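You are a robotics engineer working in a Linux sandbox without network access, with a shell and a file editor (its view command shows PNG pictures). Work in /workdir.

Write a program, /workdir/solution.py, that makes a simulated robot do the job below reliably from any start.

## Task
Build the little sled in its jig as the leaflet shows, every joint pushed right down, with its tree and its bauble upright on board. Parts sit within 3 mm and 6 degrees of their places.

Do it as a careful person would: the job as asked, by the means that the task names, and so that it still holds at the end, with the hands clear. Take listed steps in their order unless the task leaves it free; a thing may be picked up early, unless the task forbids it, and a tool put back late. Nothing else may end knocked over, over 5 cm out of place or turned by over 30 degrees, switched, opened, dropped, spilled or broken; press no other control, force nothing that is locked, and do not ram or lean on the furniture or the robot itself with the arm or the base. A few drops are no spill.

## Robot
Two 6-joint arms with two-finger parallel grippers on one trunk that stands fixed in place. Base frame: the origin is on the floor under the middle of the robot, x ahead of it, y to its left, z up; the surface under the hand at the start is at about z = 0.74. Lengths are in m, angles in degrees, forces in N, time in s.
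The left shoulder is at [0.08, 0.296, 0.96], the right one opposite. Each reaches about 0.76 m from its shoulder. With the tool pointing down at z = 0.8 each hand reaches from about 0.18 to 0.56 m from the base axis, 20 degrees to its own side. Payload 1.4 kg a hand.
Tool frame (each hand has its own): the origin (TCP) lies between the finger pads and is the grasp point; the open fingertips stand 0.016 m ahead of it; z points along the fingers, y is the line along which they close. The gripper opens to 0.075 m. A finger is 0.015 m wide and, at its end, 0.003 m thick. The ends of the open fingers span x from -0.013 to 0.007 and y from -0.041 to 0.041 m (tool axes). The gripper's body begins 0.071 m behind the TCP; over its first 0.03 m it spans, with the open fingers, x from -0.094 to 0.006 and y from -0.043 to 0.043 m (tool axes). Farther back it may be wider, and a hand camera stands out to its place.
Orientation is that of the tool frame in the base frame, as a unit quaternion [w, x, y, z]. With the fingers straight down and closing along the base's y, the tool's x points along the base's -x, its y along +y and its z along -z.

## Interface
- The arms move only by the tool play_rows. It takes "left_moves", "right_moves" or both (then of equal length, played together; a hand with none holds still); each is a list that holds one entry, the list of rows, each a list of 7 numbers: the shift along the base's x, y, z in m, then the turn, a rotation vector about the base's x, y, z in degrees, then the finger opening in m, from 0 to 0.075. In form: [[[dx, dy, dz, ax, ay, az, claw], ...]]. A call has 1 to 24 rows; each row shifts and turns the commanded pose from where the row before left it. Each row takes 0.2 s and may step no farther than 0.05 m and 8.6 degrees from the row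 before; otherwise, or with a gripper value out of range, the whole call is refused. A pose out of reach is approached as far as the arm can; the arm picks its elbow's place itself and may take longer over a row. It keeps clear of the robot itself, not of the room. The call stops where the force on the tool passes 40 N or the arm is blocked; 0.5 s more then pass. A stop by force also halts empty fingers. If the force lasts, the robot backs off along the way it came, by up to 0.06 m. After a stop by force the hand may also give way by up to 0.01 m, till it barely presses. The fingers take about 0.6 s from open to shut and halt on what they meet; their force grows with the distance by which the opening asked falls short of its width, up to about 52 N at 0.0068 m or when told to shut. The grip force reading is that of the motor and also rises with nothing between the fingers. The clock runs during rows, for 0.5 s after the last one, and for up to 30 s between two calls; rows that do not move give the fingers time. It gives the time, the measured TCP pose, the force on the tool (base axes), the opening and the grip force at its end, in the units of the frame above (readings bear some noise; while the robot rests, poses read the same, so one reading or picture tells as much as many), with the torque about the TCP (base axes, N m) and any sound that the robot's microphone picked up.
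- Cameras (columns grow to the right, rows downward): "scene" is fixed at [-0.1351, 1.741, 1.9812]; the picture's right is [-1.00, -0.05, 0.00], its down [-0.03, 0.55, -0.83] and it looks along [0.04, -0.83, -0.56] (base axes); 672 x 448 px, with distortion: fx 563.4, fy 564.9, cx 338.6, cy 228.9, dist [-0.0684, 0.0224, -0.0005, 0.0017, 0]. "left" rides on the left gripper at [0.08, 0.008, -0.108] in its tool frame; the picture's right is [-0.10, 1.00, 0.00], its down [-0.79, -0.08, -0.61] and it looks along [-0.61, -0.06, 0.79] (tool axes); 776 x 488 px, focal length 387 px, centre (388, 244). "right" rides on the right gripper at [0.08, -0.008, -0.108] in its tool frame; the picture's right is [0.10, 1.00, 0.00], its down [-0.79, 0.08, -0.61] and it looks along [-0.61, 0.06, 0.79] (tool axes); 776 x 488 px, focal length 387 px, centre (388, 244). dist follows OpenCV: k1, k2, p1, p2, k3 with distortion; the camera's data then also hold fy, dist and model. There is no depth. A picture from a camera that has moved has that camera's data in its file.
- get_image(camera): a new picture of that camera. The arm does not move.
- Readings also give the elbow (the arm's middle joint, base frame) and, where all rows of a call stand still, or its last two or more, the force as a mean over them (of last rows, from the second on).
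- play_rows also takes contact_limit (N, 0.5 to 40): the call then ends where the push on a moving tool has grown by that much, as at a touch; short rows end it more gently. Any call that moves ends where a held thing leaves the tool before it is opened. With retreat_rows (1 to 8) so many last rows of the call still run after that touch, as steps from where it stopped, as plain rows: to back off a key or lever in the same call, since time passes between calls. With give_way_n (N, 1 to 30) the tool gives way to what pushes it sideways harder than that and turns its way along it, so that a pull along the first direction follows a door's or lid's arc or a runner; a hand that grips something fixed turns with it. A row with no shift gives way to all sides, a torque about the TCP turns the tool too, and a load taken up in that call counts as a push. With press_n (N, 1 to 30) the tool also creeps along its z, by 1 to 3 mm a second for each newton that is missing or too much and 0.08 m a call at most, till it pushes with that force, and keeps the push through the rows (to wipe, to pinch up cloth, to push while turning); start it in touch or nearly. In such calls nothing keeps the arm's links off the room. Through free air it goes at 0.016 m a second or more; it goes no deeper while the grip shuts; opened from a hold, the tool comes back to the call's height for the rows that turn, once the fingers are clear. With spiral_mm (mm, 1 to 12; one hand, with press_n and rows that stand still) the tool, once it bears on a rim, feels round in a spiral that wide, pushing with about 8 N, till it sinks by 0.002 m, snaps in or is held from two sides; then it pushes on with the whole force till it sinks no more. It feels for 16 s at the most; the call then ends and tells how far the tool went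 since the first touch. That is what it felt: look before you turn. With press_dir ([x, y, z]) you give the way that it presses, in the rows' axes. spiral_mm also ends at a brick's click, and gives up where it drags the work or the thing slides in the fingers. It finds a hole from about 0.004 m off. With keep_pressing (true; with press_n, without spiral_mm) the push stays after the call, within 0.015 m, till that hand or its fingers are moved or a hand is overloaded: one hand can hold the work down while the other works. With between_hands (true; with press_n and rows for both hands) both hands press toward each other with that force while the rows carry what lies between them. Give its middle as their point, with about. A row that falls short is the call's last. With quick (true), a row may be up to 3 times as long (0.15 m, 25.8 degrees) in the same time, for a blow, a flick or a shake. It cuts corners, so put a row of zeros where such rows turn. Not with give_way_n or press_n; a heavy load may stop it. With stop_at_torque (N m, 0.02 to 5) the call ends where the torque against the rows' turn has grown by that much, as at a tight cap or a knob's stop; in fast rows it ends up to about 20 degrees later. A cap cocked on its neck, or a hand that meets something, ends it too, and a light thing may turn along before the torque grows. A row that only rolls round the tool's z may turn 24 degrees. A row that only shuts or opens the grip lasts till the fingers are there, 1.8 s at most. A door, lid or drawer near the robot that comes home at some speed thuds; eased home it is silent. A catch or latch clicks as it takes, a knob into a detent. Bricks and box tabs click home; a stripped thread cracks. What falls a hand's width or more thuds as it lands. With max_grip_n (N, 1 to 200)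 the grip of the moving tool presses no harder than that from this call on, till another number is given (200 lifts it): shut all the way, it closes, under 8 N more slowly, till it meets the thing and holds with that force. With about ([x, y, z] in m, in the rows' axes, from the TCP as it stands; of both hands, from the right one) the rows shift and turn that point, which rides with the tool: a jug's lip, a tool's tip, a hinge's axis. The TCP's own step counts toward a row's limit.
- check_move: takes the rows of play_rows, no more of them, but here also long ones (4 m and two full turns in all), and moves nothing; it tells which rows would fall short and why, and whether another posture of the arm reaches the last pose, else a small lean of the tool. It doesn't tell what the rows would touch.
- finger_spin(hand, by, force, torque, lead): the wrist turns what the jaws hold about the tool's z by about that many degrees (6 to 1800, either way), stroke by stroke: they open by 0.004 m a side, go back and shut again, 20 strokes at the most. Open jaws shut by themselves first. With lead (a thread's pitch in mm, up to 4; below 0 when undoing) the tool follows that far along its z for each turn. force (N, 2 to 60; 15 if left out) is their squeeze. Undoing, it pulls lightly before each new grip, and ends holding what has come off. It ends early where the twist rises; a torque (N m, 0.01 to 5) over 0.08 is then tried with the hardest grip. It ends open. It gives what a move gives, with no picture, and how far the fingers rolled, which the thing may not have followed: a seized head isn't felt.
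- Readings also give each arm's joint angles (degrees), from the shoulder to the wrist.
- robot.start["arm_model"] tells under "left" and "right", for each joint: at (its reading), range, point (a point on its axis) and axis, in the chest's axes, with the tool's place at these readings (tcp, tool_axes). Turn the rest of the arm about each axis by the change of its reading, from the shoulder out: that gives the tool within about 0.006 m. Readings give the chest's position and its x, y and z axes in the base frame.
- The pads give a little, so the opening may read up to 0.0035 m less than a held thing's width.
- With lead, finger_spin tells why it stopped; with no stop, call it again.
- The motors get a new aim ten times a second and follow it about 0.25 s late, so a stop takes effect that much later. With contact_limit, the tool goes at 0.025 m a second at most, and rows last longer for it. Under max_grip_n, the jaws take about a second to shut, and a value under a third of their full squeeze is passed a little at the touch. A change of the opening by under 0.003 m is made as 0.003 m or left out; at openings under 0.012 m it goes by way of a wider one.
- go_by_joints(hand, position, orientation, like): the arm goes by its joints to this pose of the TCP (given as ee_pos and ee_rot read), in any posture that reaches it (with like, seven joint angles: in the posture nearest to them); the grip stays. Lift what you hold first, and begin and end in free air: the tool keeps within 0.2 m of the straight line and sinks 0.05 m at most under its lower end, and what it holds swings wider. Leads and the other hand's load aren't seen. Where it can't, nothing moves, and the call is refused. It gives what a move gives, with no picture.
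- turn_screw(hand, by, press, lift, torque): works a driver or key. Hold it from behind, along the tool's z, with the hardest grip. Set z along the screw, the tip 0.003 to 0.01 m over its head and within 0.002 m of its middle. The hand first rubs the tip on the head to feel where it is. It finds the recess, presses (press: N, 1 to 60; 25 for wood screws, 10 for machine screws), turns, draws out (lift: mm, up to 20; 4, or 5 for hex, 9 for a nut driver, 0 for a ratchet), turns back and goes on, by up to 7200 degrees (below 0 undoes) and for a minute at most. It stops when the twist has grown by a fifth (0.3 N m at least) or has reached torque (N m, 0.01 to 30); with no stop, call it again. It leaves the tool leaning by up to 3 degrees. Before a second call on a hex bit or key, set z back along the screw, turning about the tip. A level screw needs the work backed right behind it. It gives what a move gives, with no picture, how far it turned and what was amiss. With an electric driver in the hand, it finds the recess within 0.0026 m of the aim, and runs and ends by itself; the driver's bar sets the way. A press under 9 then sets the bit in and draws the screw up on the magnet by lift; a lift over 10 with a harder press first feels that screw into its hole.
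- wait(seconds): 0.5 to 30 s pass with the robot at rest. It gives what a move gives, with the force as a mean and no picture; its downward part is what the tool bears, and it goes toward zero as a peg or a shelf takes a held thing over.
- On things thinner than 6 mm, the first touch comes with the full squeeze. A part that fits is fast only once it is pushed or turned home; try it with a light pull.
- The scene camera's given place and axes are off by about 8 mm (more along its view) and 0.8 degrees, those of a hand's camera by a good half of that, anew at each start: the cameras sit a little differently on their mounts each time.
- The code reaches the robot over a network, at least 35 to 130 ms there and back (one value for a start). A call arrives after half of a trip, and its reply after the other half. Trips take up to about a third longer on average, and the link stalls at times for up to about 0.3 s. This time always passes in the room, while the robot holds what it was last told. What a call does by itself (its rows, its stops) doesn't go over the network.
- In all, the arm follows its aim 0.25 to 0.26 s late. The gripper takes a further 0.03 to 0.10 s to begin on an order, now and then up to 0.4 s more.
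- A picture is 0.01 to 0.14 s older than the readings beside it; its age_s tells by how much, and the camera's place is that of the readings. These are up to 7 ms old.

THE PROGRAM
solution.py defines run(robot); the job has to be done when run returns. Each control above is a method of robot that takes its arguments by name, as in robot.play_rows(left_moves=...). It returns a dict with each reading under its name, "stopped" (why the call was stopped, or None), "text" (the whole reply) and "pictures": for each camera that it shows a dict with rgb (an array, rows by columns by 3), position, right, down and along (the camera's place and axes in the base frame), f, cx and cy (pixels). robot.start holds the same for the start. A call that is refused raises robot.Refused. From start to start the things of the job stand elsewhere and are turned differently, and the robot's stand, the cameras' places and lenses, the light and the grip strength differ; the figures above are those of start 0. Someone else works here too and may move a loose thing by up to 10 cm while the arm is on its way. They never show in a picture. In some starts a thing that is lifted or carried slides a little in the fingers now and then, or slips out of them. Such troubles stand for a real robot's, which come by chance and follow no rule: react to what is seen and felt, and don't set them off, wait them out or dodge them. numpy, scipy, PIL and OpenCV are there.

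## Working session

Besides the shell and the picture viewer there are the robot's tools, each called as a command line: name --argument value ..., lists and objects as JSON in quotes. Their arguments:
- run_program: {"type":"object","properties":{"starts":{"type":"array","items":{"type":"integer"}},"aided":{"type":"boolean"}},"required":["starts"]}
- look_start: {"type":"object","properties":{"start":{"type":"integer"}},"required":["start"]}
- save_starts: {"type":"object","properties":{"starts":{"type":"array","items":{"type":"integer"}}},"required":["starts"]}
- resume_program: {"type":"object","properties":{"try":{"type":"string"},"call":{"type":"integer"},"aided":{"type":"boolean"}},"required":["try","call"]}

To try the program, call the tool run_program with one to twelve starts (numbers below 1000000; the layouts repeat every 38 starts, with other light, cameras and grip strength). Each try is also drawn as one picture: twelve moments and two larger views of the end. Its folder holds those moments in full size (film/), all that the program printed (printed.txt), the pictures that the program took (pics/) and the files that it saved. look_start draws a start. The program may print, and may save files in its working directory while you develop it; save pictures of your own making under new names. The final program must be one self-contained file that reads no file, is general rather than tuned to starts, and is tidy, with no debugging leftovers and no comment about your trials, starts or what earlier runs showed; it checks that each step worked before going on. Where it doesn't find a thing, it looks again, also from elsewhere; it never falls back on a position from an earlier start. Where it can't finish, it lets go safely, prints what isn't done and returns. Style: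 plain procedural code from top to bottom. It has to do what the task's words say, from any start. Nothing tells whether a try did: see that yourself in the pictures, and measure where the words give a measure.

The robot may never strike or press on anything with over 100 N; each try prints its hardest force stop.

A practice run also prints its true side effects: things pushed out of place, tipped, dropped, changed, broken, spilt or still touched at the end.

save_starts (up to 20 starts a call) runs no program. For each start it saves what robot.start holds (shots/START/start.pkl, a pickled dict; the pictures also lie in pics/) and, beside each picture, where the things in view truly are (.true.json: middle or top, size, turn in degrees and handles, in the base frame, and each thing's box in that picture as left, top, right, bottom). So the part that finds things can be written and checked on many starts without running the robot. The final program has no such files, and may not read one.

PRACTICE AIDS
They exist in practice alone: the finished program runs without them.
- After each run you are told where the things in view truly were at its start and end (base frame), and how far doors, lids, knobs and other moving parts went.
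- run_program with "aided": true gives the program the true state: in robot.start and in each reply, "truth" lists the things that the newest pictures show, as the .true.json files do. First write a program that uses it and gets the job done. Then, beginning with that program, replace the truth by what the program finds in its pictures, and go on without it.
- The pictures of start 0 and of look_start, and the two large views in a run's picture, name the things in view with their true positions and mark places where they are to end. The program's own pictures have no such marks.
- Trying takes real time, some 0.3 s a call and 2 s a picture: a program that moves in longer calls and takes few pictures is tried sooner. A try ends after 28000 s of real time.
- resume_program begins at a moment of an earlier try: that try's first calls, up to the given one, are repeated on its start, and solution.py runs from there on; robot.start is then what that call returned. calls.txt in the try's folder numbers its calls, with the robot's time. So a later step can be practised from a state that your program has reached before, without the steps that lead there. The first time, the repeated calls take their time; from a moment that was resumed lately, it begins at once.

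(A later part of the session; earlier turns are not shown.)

View /tmp/v1.jpg

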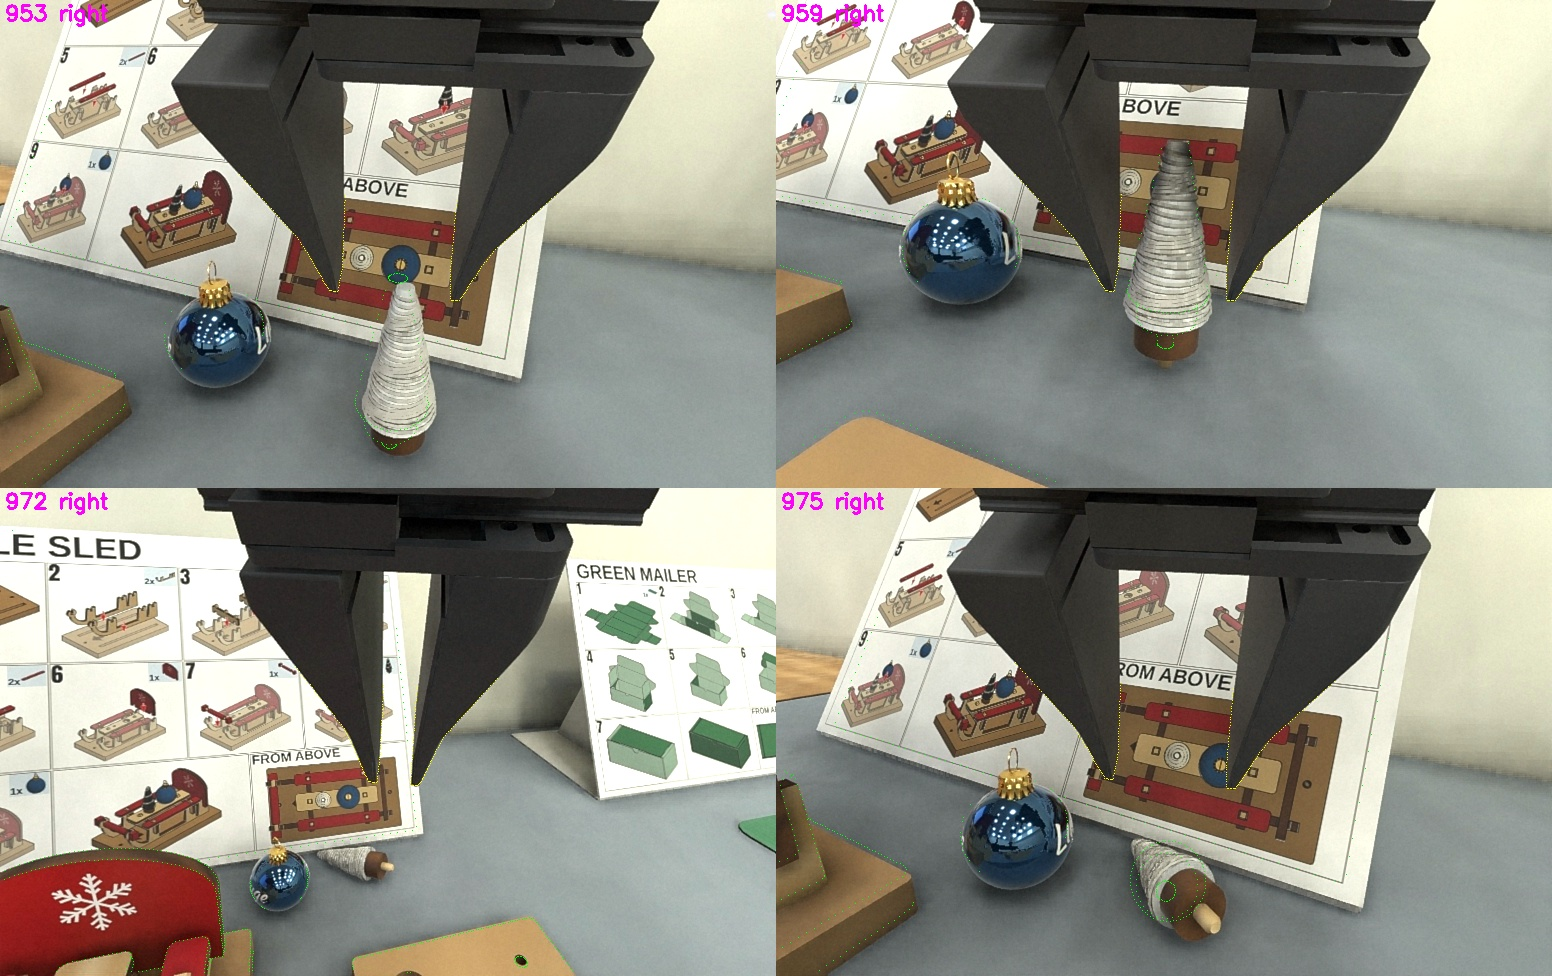

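View /tmp/v.jpg

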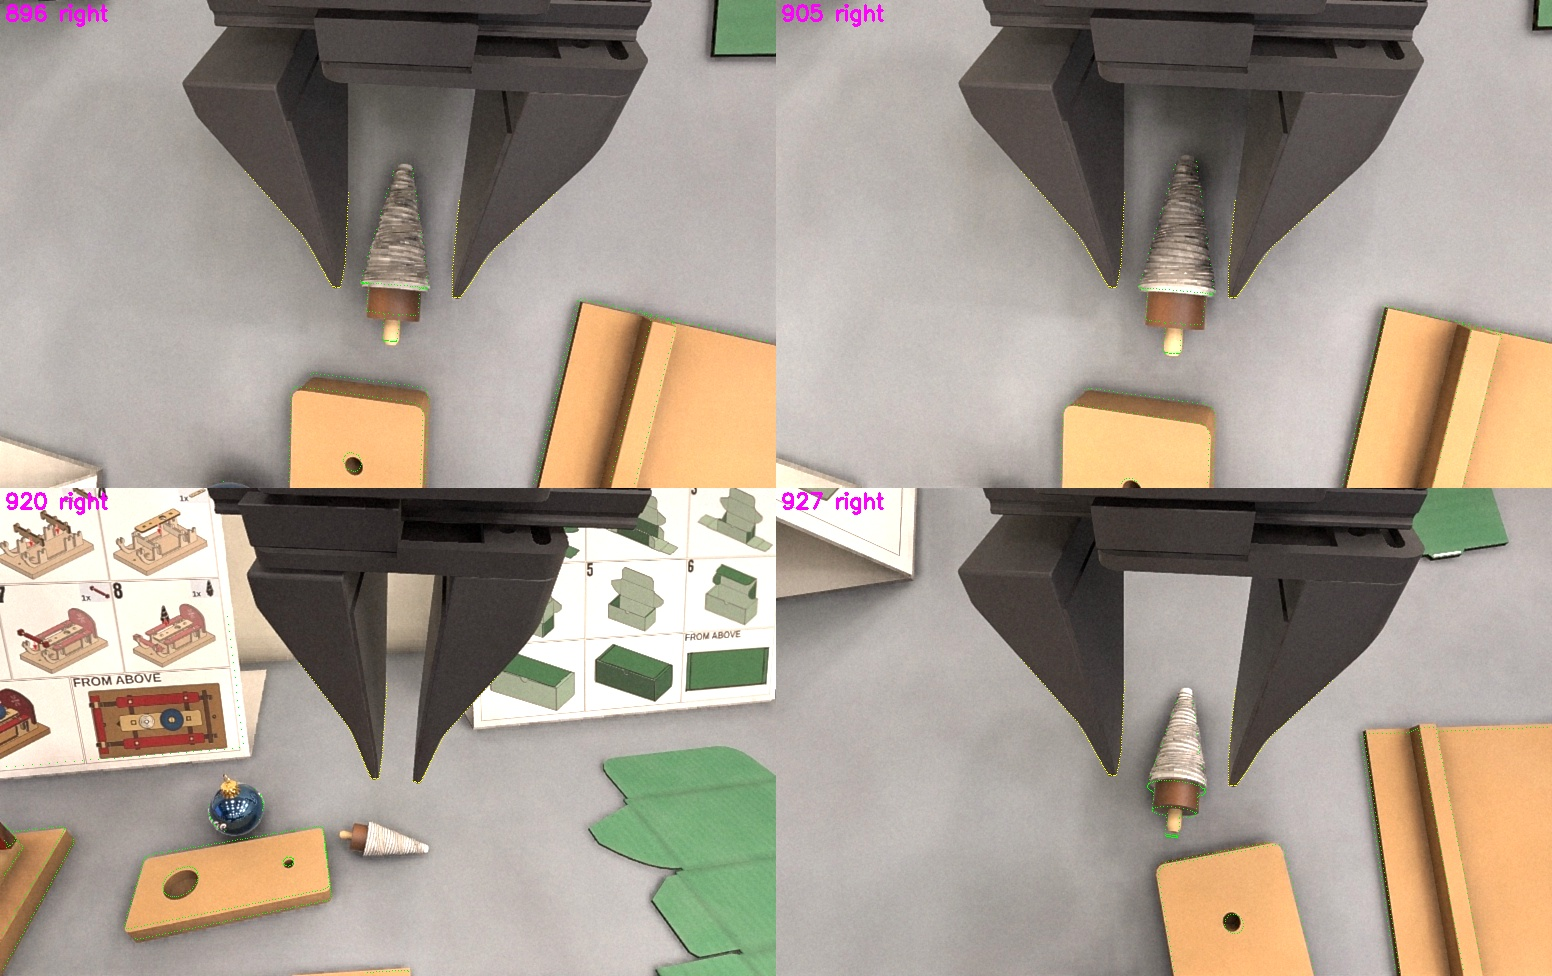

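```bash
cd /workdir && cat src/p2_vision.py; sed -n 1,75p src/p7_survey.py
```

```text
# ---------------------------------------------------------------- what the program knows
# THINGS: name -> kind, world pose "T", its uncertainty "sd", and for a held thing "hand" and its
# pose "in_hand". ARMS: hand -> arm model, calibration, last readings and the grip's world pose "T".

SHAPES, THINGS, ARMS, STATE = {}, {}, {}, {}
HANDS = ("left", "right")


def other_than(hand):
    return HANDS[1 - HANDS.index(hand)]


def add_thing(name, kind, T, sd):
    THINGS[name] = {"kind": kind, "shape": SHAPES[kind], "T": T, "sd": sd, "hand": None}


def place_of(name):
    thing = THINGS[name]
    return ARMS[thing["hand"]]["T"] @ thing["in_hand"] if thing["hand"] else thing["T"]


# ---------------------------------------------------------------- the gripper, in its own frame
# The origin lies between the pads, 16 mm behind the middle of the fingertips; the axes are the tool's.

FINGER_Z = np.array([16, 10.5, 2, -6, -14, -20.6, -27, -37.8, -47, -62])
FINGER_THICKNESS = np.array([2.8, 4.1, 5.55, 6.95, 8.85, 11.65, 14.2, 18.75, 22.85, 26])


def finger_back(z):
    return -5 - (16 - z) * 0.933


def finger_shape(width):
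    """The fingers' edges that the hand's own camera sees against the background."""
    rows = []
    for s in (-1, 1):
        y, inward = s * width / MM / 2, np.array([0, -s, 0])
        rows += edge_rows((5, y, 16), (-5, y, 16), inward, UP, RIDGE, BLACK, BLACK, 1)
        rows += edge_rows((-5, y, 16), (finger_back(-4), y, -4), inward, (-0.73, 0, 0.68), RIDGE, BLACK, BLACK, 1)
        outer = np.c_[np.full(8, 5), y + s * FINGER_THICKNESS[:8], FINGER_Z[:8]]
        for a, b in zip(outer, outer[1:]):
            rows += edge_rows(a, b, (1, 0, 0), -inward, RIDGE, BLACK, BLACK, 1)
        rows += edge_rows((5, y, 16), outer[0], (1, 0, 0), UP, RIDGE, BLACK, BLACK, 0.5)
    return make_shape(rows)


def gripper_balls(width):
    """Centres and radii of balls that cover the fingers, the gripper's body and its camera."""
    balls = []
    for z in (14.5, 11, 7, 2, -3, -9, -16, -24, -33, -43, -54):
        r = np.interp(-z, -FINGER_Z, FINGER_THICKNESS) / 2
        back = finger_back(z) + 0.4 * r - 2
        for x in np.linspace(7 - r, back, int((7 - r - back) / max(r * 1.3, 3.5)) + 2):
            balls += [(x, s * (width / MM / 2 + r), z, r) for s in (-1, 1)]
    reach = max(33, width / MM / 2 + 20)
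    balls += [(x, y, z, 12) for x in np.linspace(-84, -4, 6) for y in np.linspace(-reach, reach, 7) for z in (-76, -92)]
    balls += [(-44, 0, z, 36) for z in (-115, -140, -165, -190)]
    balls += [(x, 0, -118, 9) for x in range(0, 80, 12)] + [(86, y, -117, 17) for y in (-16, 0, 16)]
    return np.array(balls) * MM


# ---------------------------------------------------------------- pictures

def pixels(view, points):
    return points[..., :2] / points[..., 2:].clip(0.005) * view["f"] + view["centre"]


def camera_of(view):
    """World pose of the camera; the view follows its arm's pose while that arm has not moved."""
    return view["T"] @ ARMS[view["hand"]]["camera"]


def mask_fingers(view, margin=4):
    to_camera, mask = inv(ARMS[view["hand"]]["camera"]), np.zeros(view["rgb"].shape[:2], np.uint8)
    for s in (-1, 1):
        y = s * view["width"] / MM / 2
        for i in range(len(FINGER_Z) - 1):
            corners = [(x, y + s * t, FINGER_Z[k]) for k in (i, i + 1)
                       for x, t in ((5, 0), (5, FINGER_THICKNESS[k]), (finger_back(FINGER_Z[k]), min(FINGER_Z[k], 0) / 15))]
            uv = pixels(view, apply(to_camera, np.array(corners) * MM))
            cv2.fillConvexPoly(mask, cv2.convexHull(uv.round().astype(np.int32)), 1)
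    base = pixels(view, apply(to_camera, np.array([(5, -70, -52), (5, 70, -52), (5, 70, -90), (5, -70, -90)]) * MM))
    cv2.fillConvexPoly(mask, base.round().astype(np.int32), 1)
    view["free"] = cv2.dilate(mask, np.ones((2 * margin + 1, 2 * margin + 1), np.uint8)) == 0


def make_view(hand, picture):
    arm = ARMS[hand]
    view = {"hand": hand, "rgb": picture["rgb"], "f": picture["f"], "T": arm["T"], "width": arm["width"],
            "centre": np.array([picture["cx"], picture["cy"]]) - 0.5, "joints": arm["joints"],
            "other": ARMS[other_than(hand)]["T"],
            "smooth": cv2.GaussianBlur(np.sqrt(picture["rgb"].astype(np.float32) / 255), (0, 0), 0.7)}
    mask_fingers(view)
    return view


def ball_outline(radius, centre, count=90):
    """The rim of a ball (or of a stack of them) as a camera sees it: points, directions and outward normals."""
    centre, a = centre[..., None, :], np.linspace(0, 2 * np.pi, count, endpoint=False)[:, None]
    sight, ratio = unit(centre), (radius / norm(centre)[..., None]).clip(0, 0.9)
    u = unit(np.cross(sight, (0, 1, 0)))
    out = np.cos(a) * u + np.sin(a) * np.cross(sight, u)
    return centre - sight * radius * ratio + out * radius * np.sqrt(1 - ratio ** 2), np.cross(sight, out), out


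def visible_edges(view, shape, T, blockers=(), masked=True):
    """The edge points in view of a shape at T (camera frame): points, picture normals, brighter side."""
    P, R = apply(T, shape["point"]), T[:3, :3]
    a, b, along = shape["a"] @ R.T, shape["b"] @ R.T, shape["along"] @ R.T
    sees_a, sees_b = (a * P).sum(1) < 0, (b * P).sum(1) < 0
    keep = np.choose(shape["kind"], [sees_a | sees_b, sees_a & sees_b, sees_a ^ sees_b])
    both, tone = sees_a & sees_b, TONE[shape["finish"]]
    rise = np.where(both, tone[:, 1] - tone[:, 0], 0.47 - np.where(sees_a, tone[:, 0], tone[:, 1]))
    toward = np.where(both[:, None], b - a, a + b) * (np.sign(rise) * (abs(rise) > 0.15))[:, None]
    P, along, toward = P[keep], along[keep], toward[keep]
    if "ball" in shape:
        P, along, toward = ball_outline(shape["ball"], T[:3, 3])
    k = np.flatnonzero(P[:, 2] > 0.03)
    uv, size = pixels(view, P[k]), np.array(view["free"].shape[::-1])
    k = k[((uv > 3) & (uv < size - 4)).all(1)]
    if masked:
        uv = pixels(view, P[k]).round().astype(int)
        k = k[view["free"][uv[:, 1], uv[:, 0]]]
    for other, T_other in [(shape, T), *blockers]:
        k = k[~hidden_by(other, T_other, P[k])] if len(k) else k
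    k = k[norm(np.cross(unit(P[k]), along[k])) > 0.25]
    P, uv = P[k], pixels(view, P[k])
    normal = unit(pixels(view, P + along[k] * MM) - uv)[:, ::-1] * (-1, 1)
    return P, normal, np.sign(((pixels(view, P + toward[k] * MM) - uv) * normal).sum(1))


def edge_peaks(view, uv, normal, brighter, reach, keep=5):
    """Offsets (px) and strengths (0 to 1) of the strongest edges along each normal."""
    s, profile = np.arange(-reach - 1, reach + 1.1, 0.5), 0
    for aside in (-1.5, 0, 1.5):
        q = (uv[:, None] + aside * normal[:, None, ::-1] * (1, -1) + s[:, None] * normal[:, None]).astype(np.float32)
        profile = profile + cv2.remap(view["smooth"], q[..., 0], q[..., 1], cv2.INTER_LINEAR,
                                      borderMode=cv2.BORDER_REPLICATE) / 3
    step = profile[:, 2:] - profile[:, :-2]
    slope = norm(step)
    before, here, after = slope[:, :-2], slope[:, 1:-1], slope[:, 2:]
    strength = ((here >= after) & (here > before)) * np.clip((here - 0.008) / 0.03, 0, 1)
    strength *= np.where(step[:, 1:-1, 0] * brighter[:, None] < 0, 0.15, 1)
    offset = s[2:-2] + 0.25 * ((before - after) / np.minimum(before - 2 * here + after, -1e-9)).clip(-1, 1)
    best = np.argsort(-strength * (1 + here), 1)[:, :keep]
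    return np.take_along_axis(offset, best, 1), np.take_along_axis(strength, best, 1)


def pixel_rows(view, P, normal, frame):
    """How far each edge point moves along its normal per twist (m, degrees) of a frame (camera axes)."""
    g = np.c_[normal, -(normal * P[:, :2]).sum(1) / P[:, 2]] * (view["f"] / P[:, 2:])
    return np.c_[g @ frame[:3, :3], np.radians(np.cross(P - frame[:3, 3], g) @ frame[:3, :3])]


def solve_edges(rows, offset, strength, prior, so_far, widths):
    """The twists that draw the edge points onto the peaks: step, inlier weights, information."""
    step = np.zeros(len(prior))
    for width in widths:
        pull = strength * np.exp(-0.5 * ((offset - (rows @ step)[:, None]) / width) ** 2)
        total = pull.sum(1)
        target, weight = (pull * offset).sum(1) / (total + 1e-12), total / (total + 0.15)
        weighted = rows.T * (weight / (8 * width ** 2))
        information = weighted @ rows
        step = np.linalg.solve(information + prior, weighted @ target - prior @ so_far)
    return step, np.minimum(total * 1.5, 1), information


WIDE = ((26, (12, 10, 8, 8)), (16, (7, 6, 5, 4)), (10, (4, 3, 2.5, 2)), (5, (1.5, 1.2, 1, 1)), (3, (1, 0.8, 0.8)))
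NEAR, FINE = WIDE[2:], WIDE[3:]


def fit_camera_mount(hand, views):
    """Places the camera on its gripper from the outline of the fingers."""
    arm, so_far, prior = ARMS[hand], np.zeros(6), np.diag(spread(4, 0.4) ** -2)
    for reach, widths in WIDE[:1] + WIDE:
        rows, peaks, T = [], [], inv(arm["camera"])
        for view in views:
            P, normal, brighter = visible_edges(view, finger_shape(view["width"]), T, masked=False)
            rows.append(-pixel_rows(view, P, normal, np.eye(4)))
            peaks.append(edge_peaks(view, pixels(view, P), normal, brighter, reach))
        step, inlier, _ = solve_edges(np.vstack(rows), *np.concatenate(peaks, 1), prior, so_far, widths)
        arm["camera"], so_far = arm["camera"] @ twist(step), so_far + step
    for view in views:
        mask_fingers(view)
    return inlier.mean()


def edges_in_sight(view, name, places, grips):
    """The edge points of a thing that neither other things nor the other gripper hide."""
    to_camera, other = inv(camera_of(view)), other_than(view["hand"])
    scene = {n: (THINGS[n]["shape"], to_camera @ T) for n, T in places.items()}
    P, normal, brighter = visible_edges(view, *scene[name], [scene[n] for n in scene if n != name])
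    k = ~behind_gripper(other, to_camera @ grips.get(other, view["other"]), P)
    return P[k], normal[k], brighter[k]


def fit(views, names, stages=NEAR):
    """Moves the views and the named things, within their uncertainties, till the edges match the
    pictures. Returns for each thing the share of its edge points that match, and their number."""
    column = [slice(6 * i, 6 * i + 6) for i in range(len(views) + len(names))]
    of_thing, of_hand = dict(zip(names, column[len(views):])), {v["hand"]: c for v, c in zip(views, column)}
    prior = block_diag(*[inv(view["prior"]) for view in views], *[np.diag(THINGS[name]["sd"] ** -2) for name in names])
    so_far, result = np.zeros(len(prior)), {name: (0.0, 0) for name in names}
    for reach, widths in stages:
        rows, peaks, owners = [], [], []
        grips = {view["hand"]: view["T"] for view in views if view["joints"] is ARMS[view["hand"]]["joints"]}
        places = {name: grips.get(t["hand"], ARMS[t["hand"]]["T"]) @ t["in_hand"] if t["hand"] else t["T"]
                  for name, t in THINGS.items()}
        for (view, of_view), name in product(zip(views, column), names):
            P, normal, brighter = edges_in_sight(view, name, places, grips if view["hand"] in grips else {})
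            if len(P) < 5:
                continue
            holder, to_camera, J = THINGS[name]["hand"], inv(camera_of(view)), np.zeros((len(P), len(prior)))
            frame = places[name] @ inv(THINGS[name]["in_hand"]) if holder else pose(places[name][:3, 3])
            J[:, of_thing[name]] = pixel_rows(view, P, normal, to_camera @ frame)
            if holder in of_hand:
                J[:, of_hand[holder]] = J[:, of_thing[name]]
            J[:, of_view] -= pixel_rows(view, P, normal, to_camera @ view["T"])
            rows.append(J)
            peaks.append(edge_peaks(view, pixels(view, P), normal, brighter, reach))
            owners += [name] * len(P)
        if not rows:
            return result
        step, inlier, information = solve_edges(np.vstack(rows), *np.concatenate(peaks, 1), prior, so_far, widths)
        so_far += step
        for view, of_view in zip(views, column):
            view["T"] = view["T"] @ twist(step[of_view])
        for name in names:
            thing, move = THINGS[name], twist(step[of_thing[name]])
            if thing["hand"]:
                thing["in_hand"] = move @ thing["in_hand"]
            else:
                thing["T"] = pose(thing["T"][:3, 3]) @ move @ pose(R=thing["T"][:3, :3])
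    covariance = inv(information + prior)
    for view, of_view in zip(views, column):
        view["covariance"] = covariance[of_view, of_view]
    for name in names:
        mine = inlier[np.array(owners) == name]
        result[name] = (mine.mean() if len(mine) else 0.0, len(mine))
    return result


def behind_gripper(hand, T, points):
    """Which points (camera frame) the gripper at T hides."""
    balls = gripper_balls(ARMS[hand]["width"])
    centres, distance = apply(T, balls[:, :3]), norm(points)[:, None]
    along = np.clip(unit(points) @ centres.T, 0, distance)
    miss = (centres ** 2).sum(1) - 2 * along * (unit(points) @ centres.T) + along ** 2
    return (miss < (balls[:, 3] + 1.2 * MM) ** 2).any(1)


# ---------------------------------------------------------------- taking stock

PARTS = {"runner": 2, "bearer": 2, "wide slat": 1, "narrow slat": 2, "backrest": 1, "tow bar": 1, "tree": 1, "bauble": 1}
FIXED = spread(0, 0)


def grip_by_jig(view):
    """The grip's pose relative to the jig, from one view and an arm that is not calibrated yet; or None."""
    poses = poses_to_try("jig", [study(view)], table_grid(0.012), 6)
    guesses = [T @ flip for T in best_poses("jig", poses, [view], 7 * MM, 4, spread(8, 4, 12, 2))
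               for flip in (at(), at(-6, yaw=180)) if (T @ flip)[0, 0] > 0]
    quality, T = best_of(*[judge("jig", "jig", T, [view], spread(30, 6), WIDE) for T in guesses])
    if quality < 0.8:
        return None
    add_thing("jig", "jig", T, FIXED)
    fit([view], ["jig"], WIDE)
    del THINGS["jig"]
    return inv(T) @ view["T"]


def calibrate(sightings):
    """Places the robot relative to the jig, and finds the arms' biases, from views with the grips' poses."""
    size = PASSING.start

    def misses(x):
        STATE["base"] = inv(pose((x[0], x[1], TABLE), turn(z=x[2])))
        for i, hand in enumerate(HANDS):
            ARMS[hand]["bias"] = np.r_[x[3 + i * size:][:size], np.zeros(6)] * BIAS_SD
        return np.concatenate([x[3:], *[twist_of(inv(true_pose(view["hand"], view["joints"], ARMS[view["hand"]]["bias"])) @ T)
                                        / spread(1.5, 0.4) for view, T in sightings]])

    view, T = sightings[0]
    jig = inv(STATE["base"]) @ view["T"] @ inv(T)
    misses(least_squares(misses, np.r_[jig[:2, 3], heading(jig[:, 0]), np.zeros(2 * size)], x_scale="jac", max_nfev=15).x)
    add_thing("jig", "jig", at(), FIXED)


def learn_from(views, names):
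    """Goes through the views in their order and learns the arms' biases anew from the named things."""
    for hand, arm in ARMS.items():
        arm["covariance"], last = np.diag(BIAS_SD ** 2), arm["joints"]
        mine = [view for view in views if view["hand"] == hand]
        for view in sorted(mine, key=lambda v: -len(edges_in_sight(v, "jig", {"jig": at()}, {})[0])):
            forget(hand, last, view["joints"])
            last, result = view["joints"], fit([expect(view)], names, WIDE)
            count = sum(n for _, n in result.values())
            if count > 80 and sum(share * n for share, n in result.values()) > 0.7 * count:
                learn(view)
            else:
                expect(view)
        forget(hand, last, arm["joints"])
        arm["T"] = true_pose(hand, arm["joints"], arm["bias"])


def names_of(kind):
    return [kind if PARTS.get(kind, 1) == 1 else f"{kind} {i + 1}" for i in range(PARTS.get(kind, 1))]


def seats_of(kind):
    return np.array([THINGS[holder]["T"] @ seat for holder, seat in SEATS.get(kind, ()) if holder in THINGS]).reshape(-1, 4, 4)


def guess_on_table(name, kind, views, spots):
    """Looks for a thing in its holder's seats, then on the table at the spots."""
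    guess = guess_among(name, kind, views, seats_of(kind))
    if guess[0] * GOOD.get(kind, 0.65) > 0.78:
        return guess
    spots = spots if kind in ("bauble", "wide slat", "narrow slat") and "slat rest" in THINGS else spots[support_under(spots) == 0]
    return best_of(guess, guess_among(name, kind, views, poses_to_try(kind, views, spots, 12 if kind == "tree" else 6)))


def guess_askew(name, kind, views, spots):
    """Looks for a part that has come to lie on other things or leans on them."""
    poses = np.concatenate([poses_to_try(kind, views, spots[::2] + UP * height, 12) for height in (0.008, 0.017, 0.035, 0.065)])
```

```bash
cd /workdir && ls && ls src && wc src/* && cat build.py && cat /tmp/ed1.py | head -40
```

```text
build.py
dev
exp
pics
runs
shots
solution.py
src
src_v10
src_v11
src_v12
src_v8
src_v9
start0
tab.py
tab2.py
p1_shapes.py
p2_vision.py
p3_arms.py
p4_routes.py
p5_grasps.py
p6_find.py
p7_survey.py
p8_hands.py
p9_job.py
   317   1866  13418 src/p1_shapes.py
   251   1748  13059 src/p2_vision.py
   246   1547  11841 src/p3_arms.py
   158    946   7432 src/p4_routes.py
   201   1631  10969 src/p5_grasps.py
   291   2062  15517 src/p6_find.py
   161   1045   8089 src/p7_survey.py
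   433   3179  22778 src/p8_hands.py
   210   1329  10859 src/p9_job.py
  2268  15353 113962 total
import sys,glob
parts=sorted(glob.glob('/workdir/src/p*.py'))
s=''.join(open(p).read() if i==0 else '\n'+open(p).read() for i,p in enumerate(parts))
for extra in sys.argv[1:]: s+='\n'+open(extra).read()
open('/workdir/solution.py','w').write(s)
compile(s,'solution.py','exec'); print(len(s.splitlines()),'lines')

import dis,builtins,types
code=compile(s,'solution.py','exec'); used=set(); made=set(dir(builtins))
def walk(c,top):
    for i in dis.get_instructions(c):
        if i.opname in('LOAD_GLOBAL','LOAD_NAME'): used.add(i.argval)
        if i.opname in('STORE_NAME','STORE_GLOBAL'): made.add(i.argval)
    for k in c.co_consts:
        if isinstance(k,types.CodeType): walk(k,False)
walk(code,True)
print('undefined:',sorted(used-made)); print('unused:',sorted(made-used-set(dir(builtins))) if len(sys.argv)==1 else '')
exec(open('/workdir/dev/ed.py').read())
P1,P3,P4,P5,P6,P8,P9=('/workdir/src/'+n for n in('p1_shapes.py','p3_arms.py','p4_routes.py','p5_grasps.py','p6_find.py','p8_hands.py','p9_job.py'))
def rep(f,a,b):
    s=open(f).read(); assert s.count(a)==1,(f,a,s.count(a)); open(f,'w').write(s.replace(a,b))
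def fn(f,name,src):
    import re
    s=open(f).read(); m=re.search(r'^def %s\(.*?(?=^\S|\Z)'%name,s,re.S|re.M); assert m,name
    tail='\n\n\n' if m.end()<len(s) else '\n'
    open(f,'w').write(s[:m.start()]+src.strip('\n')+tail+s[m.end():])
```

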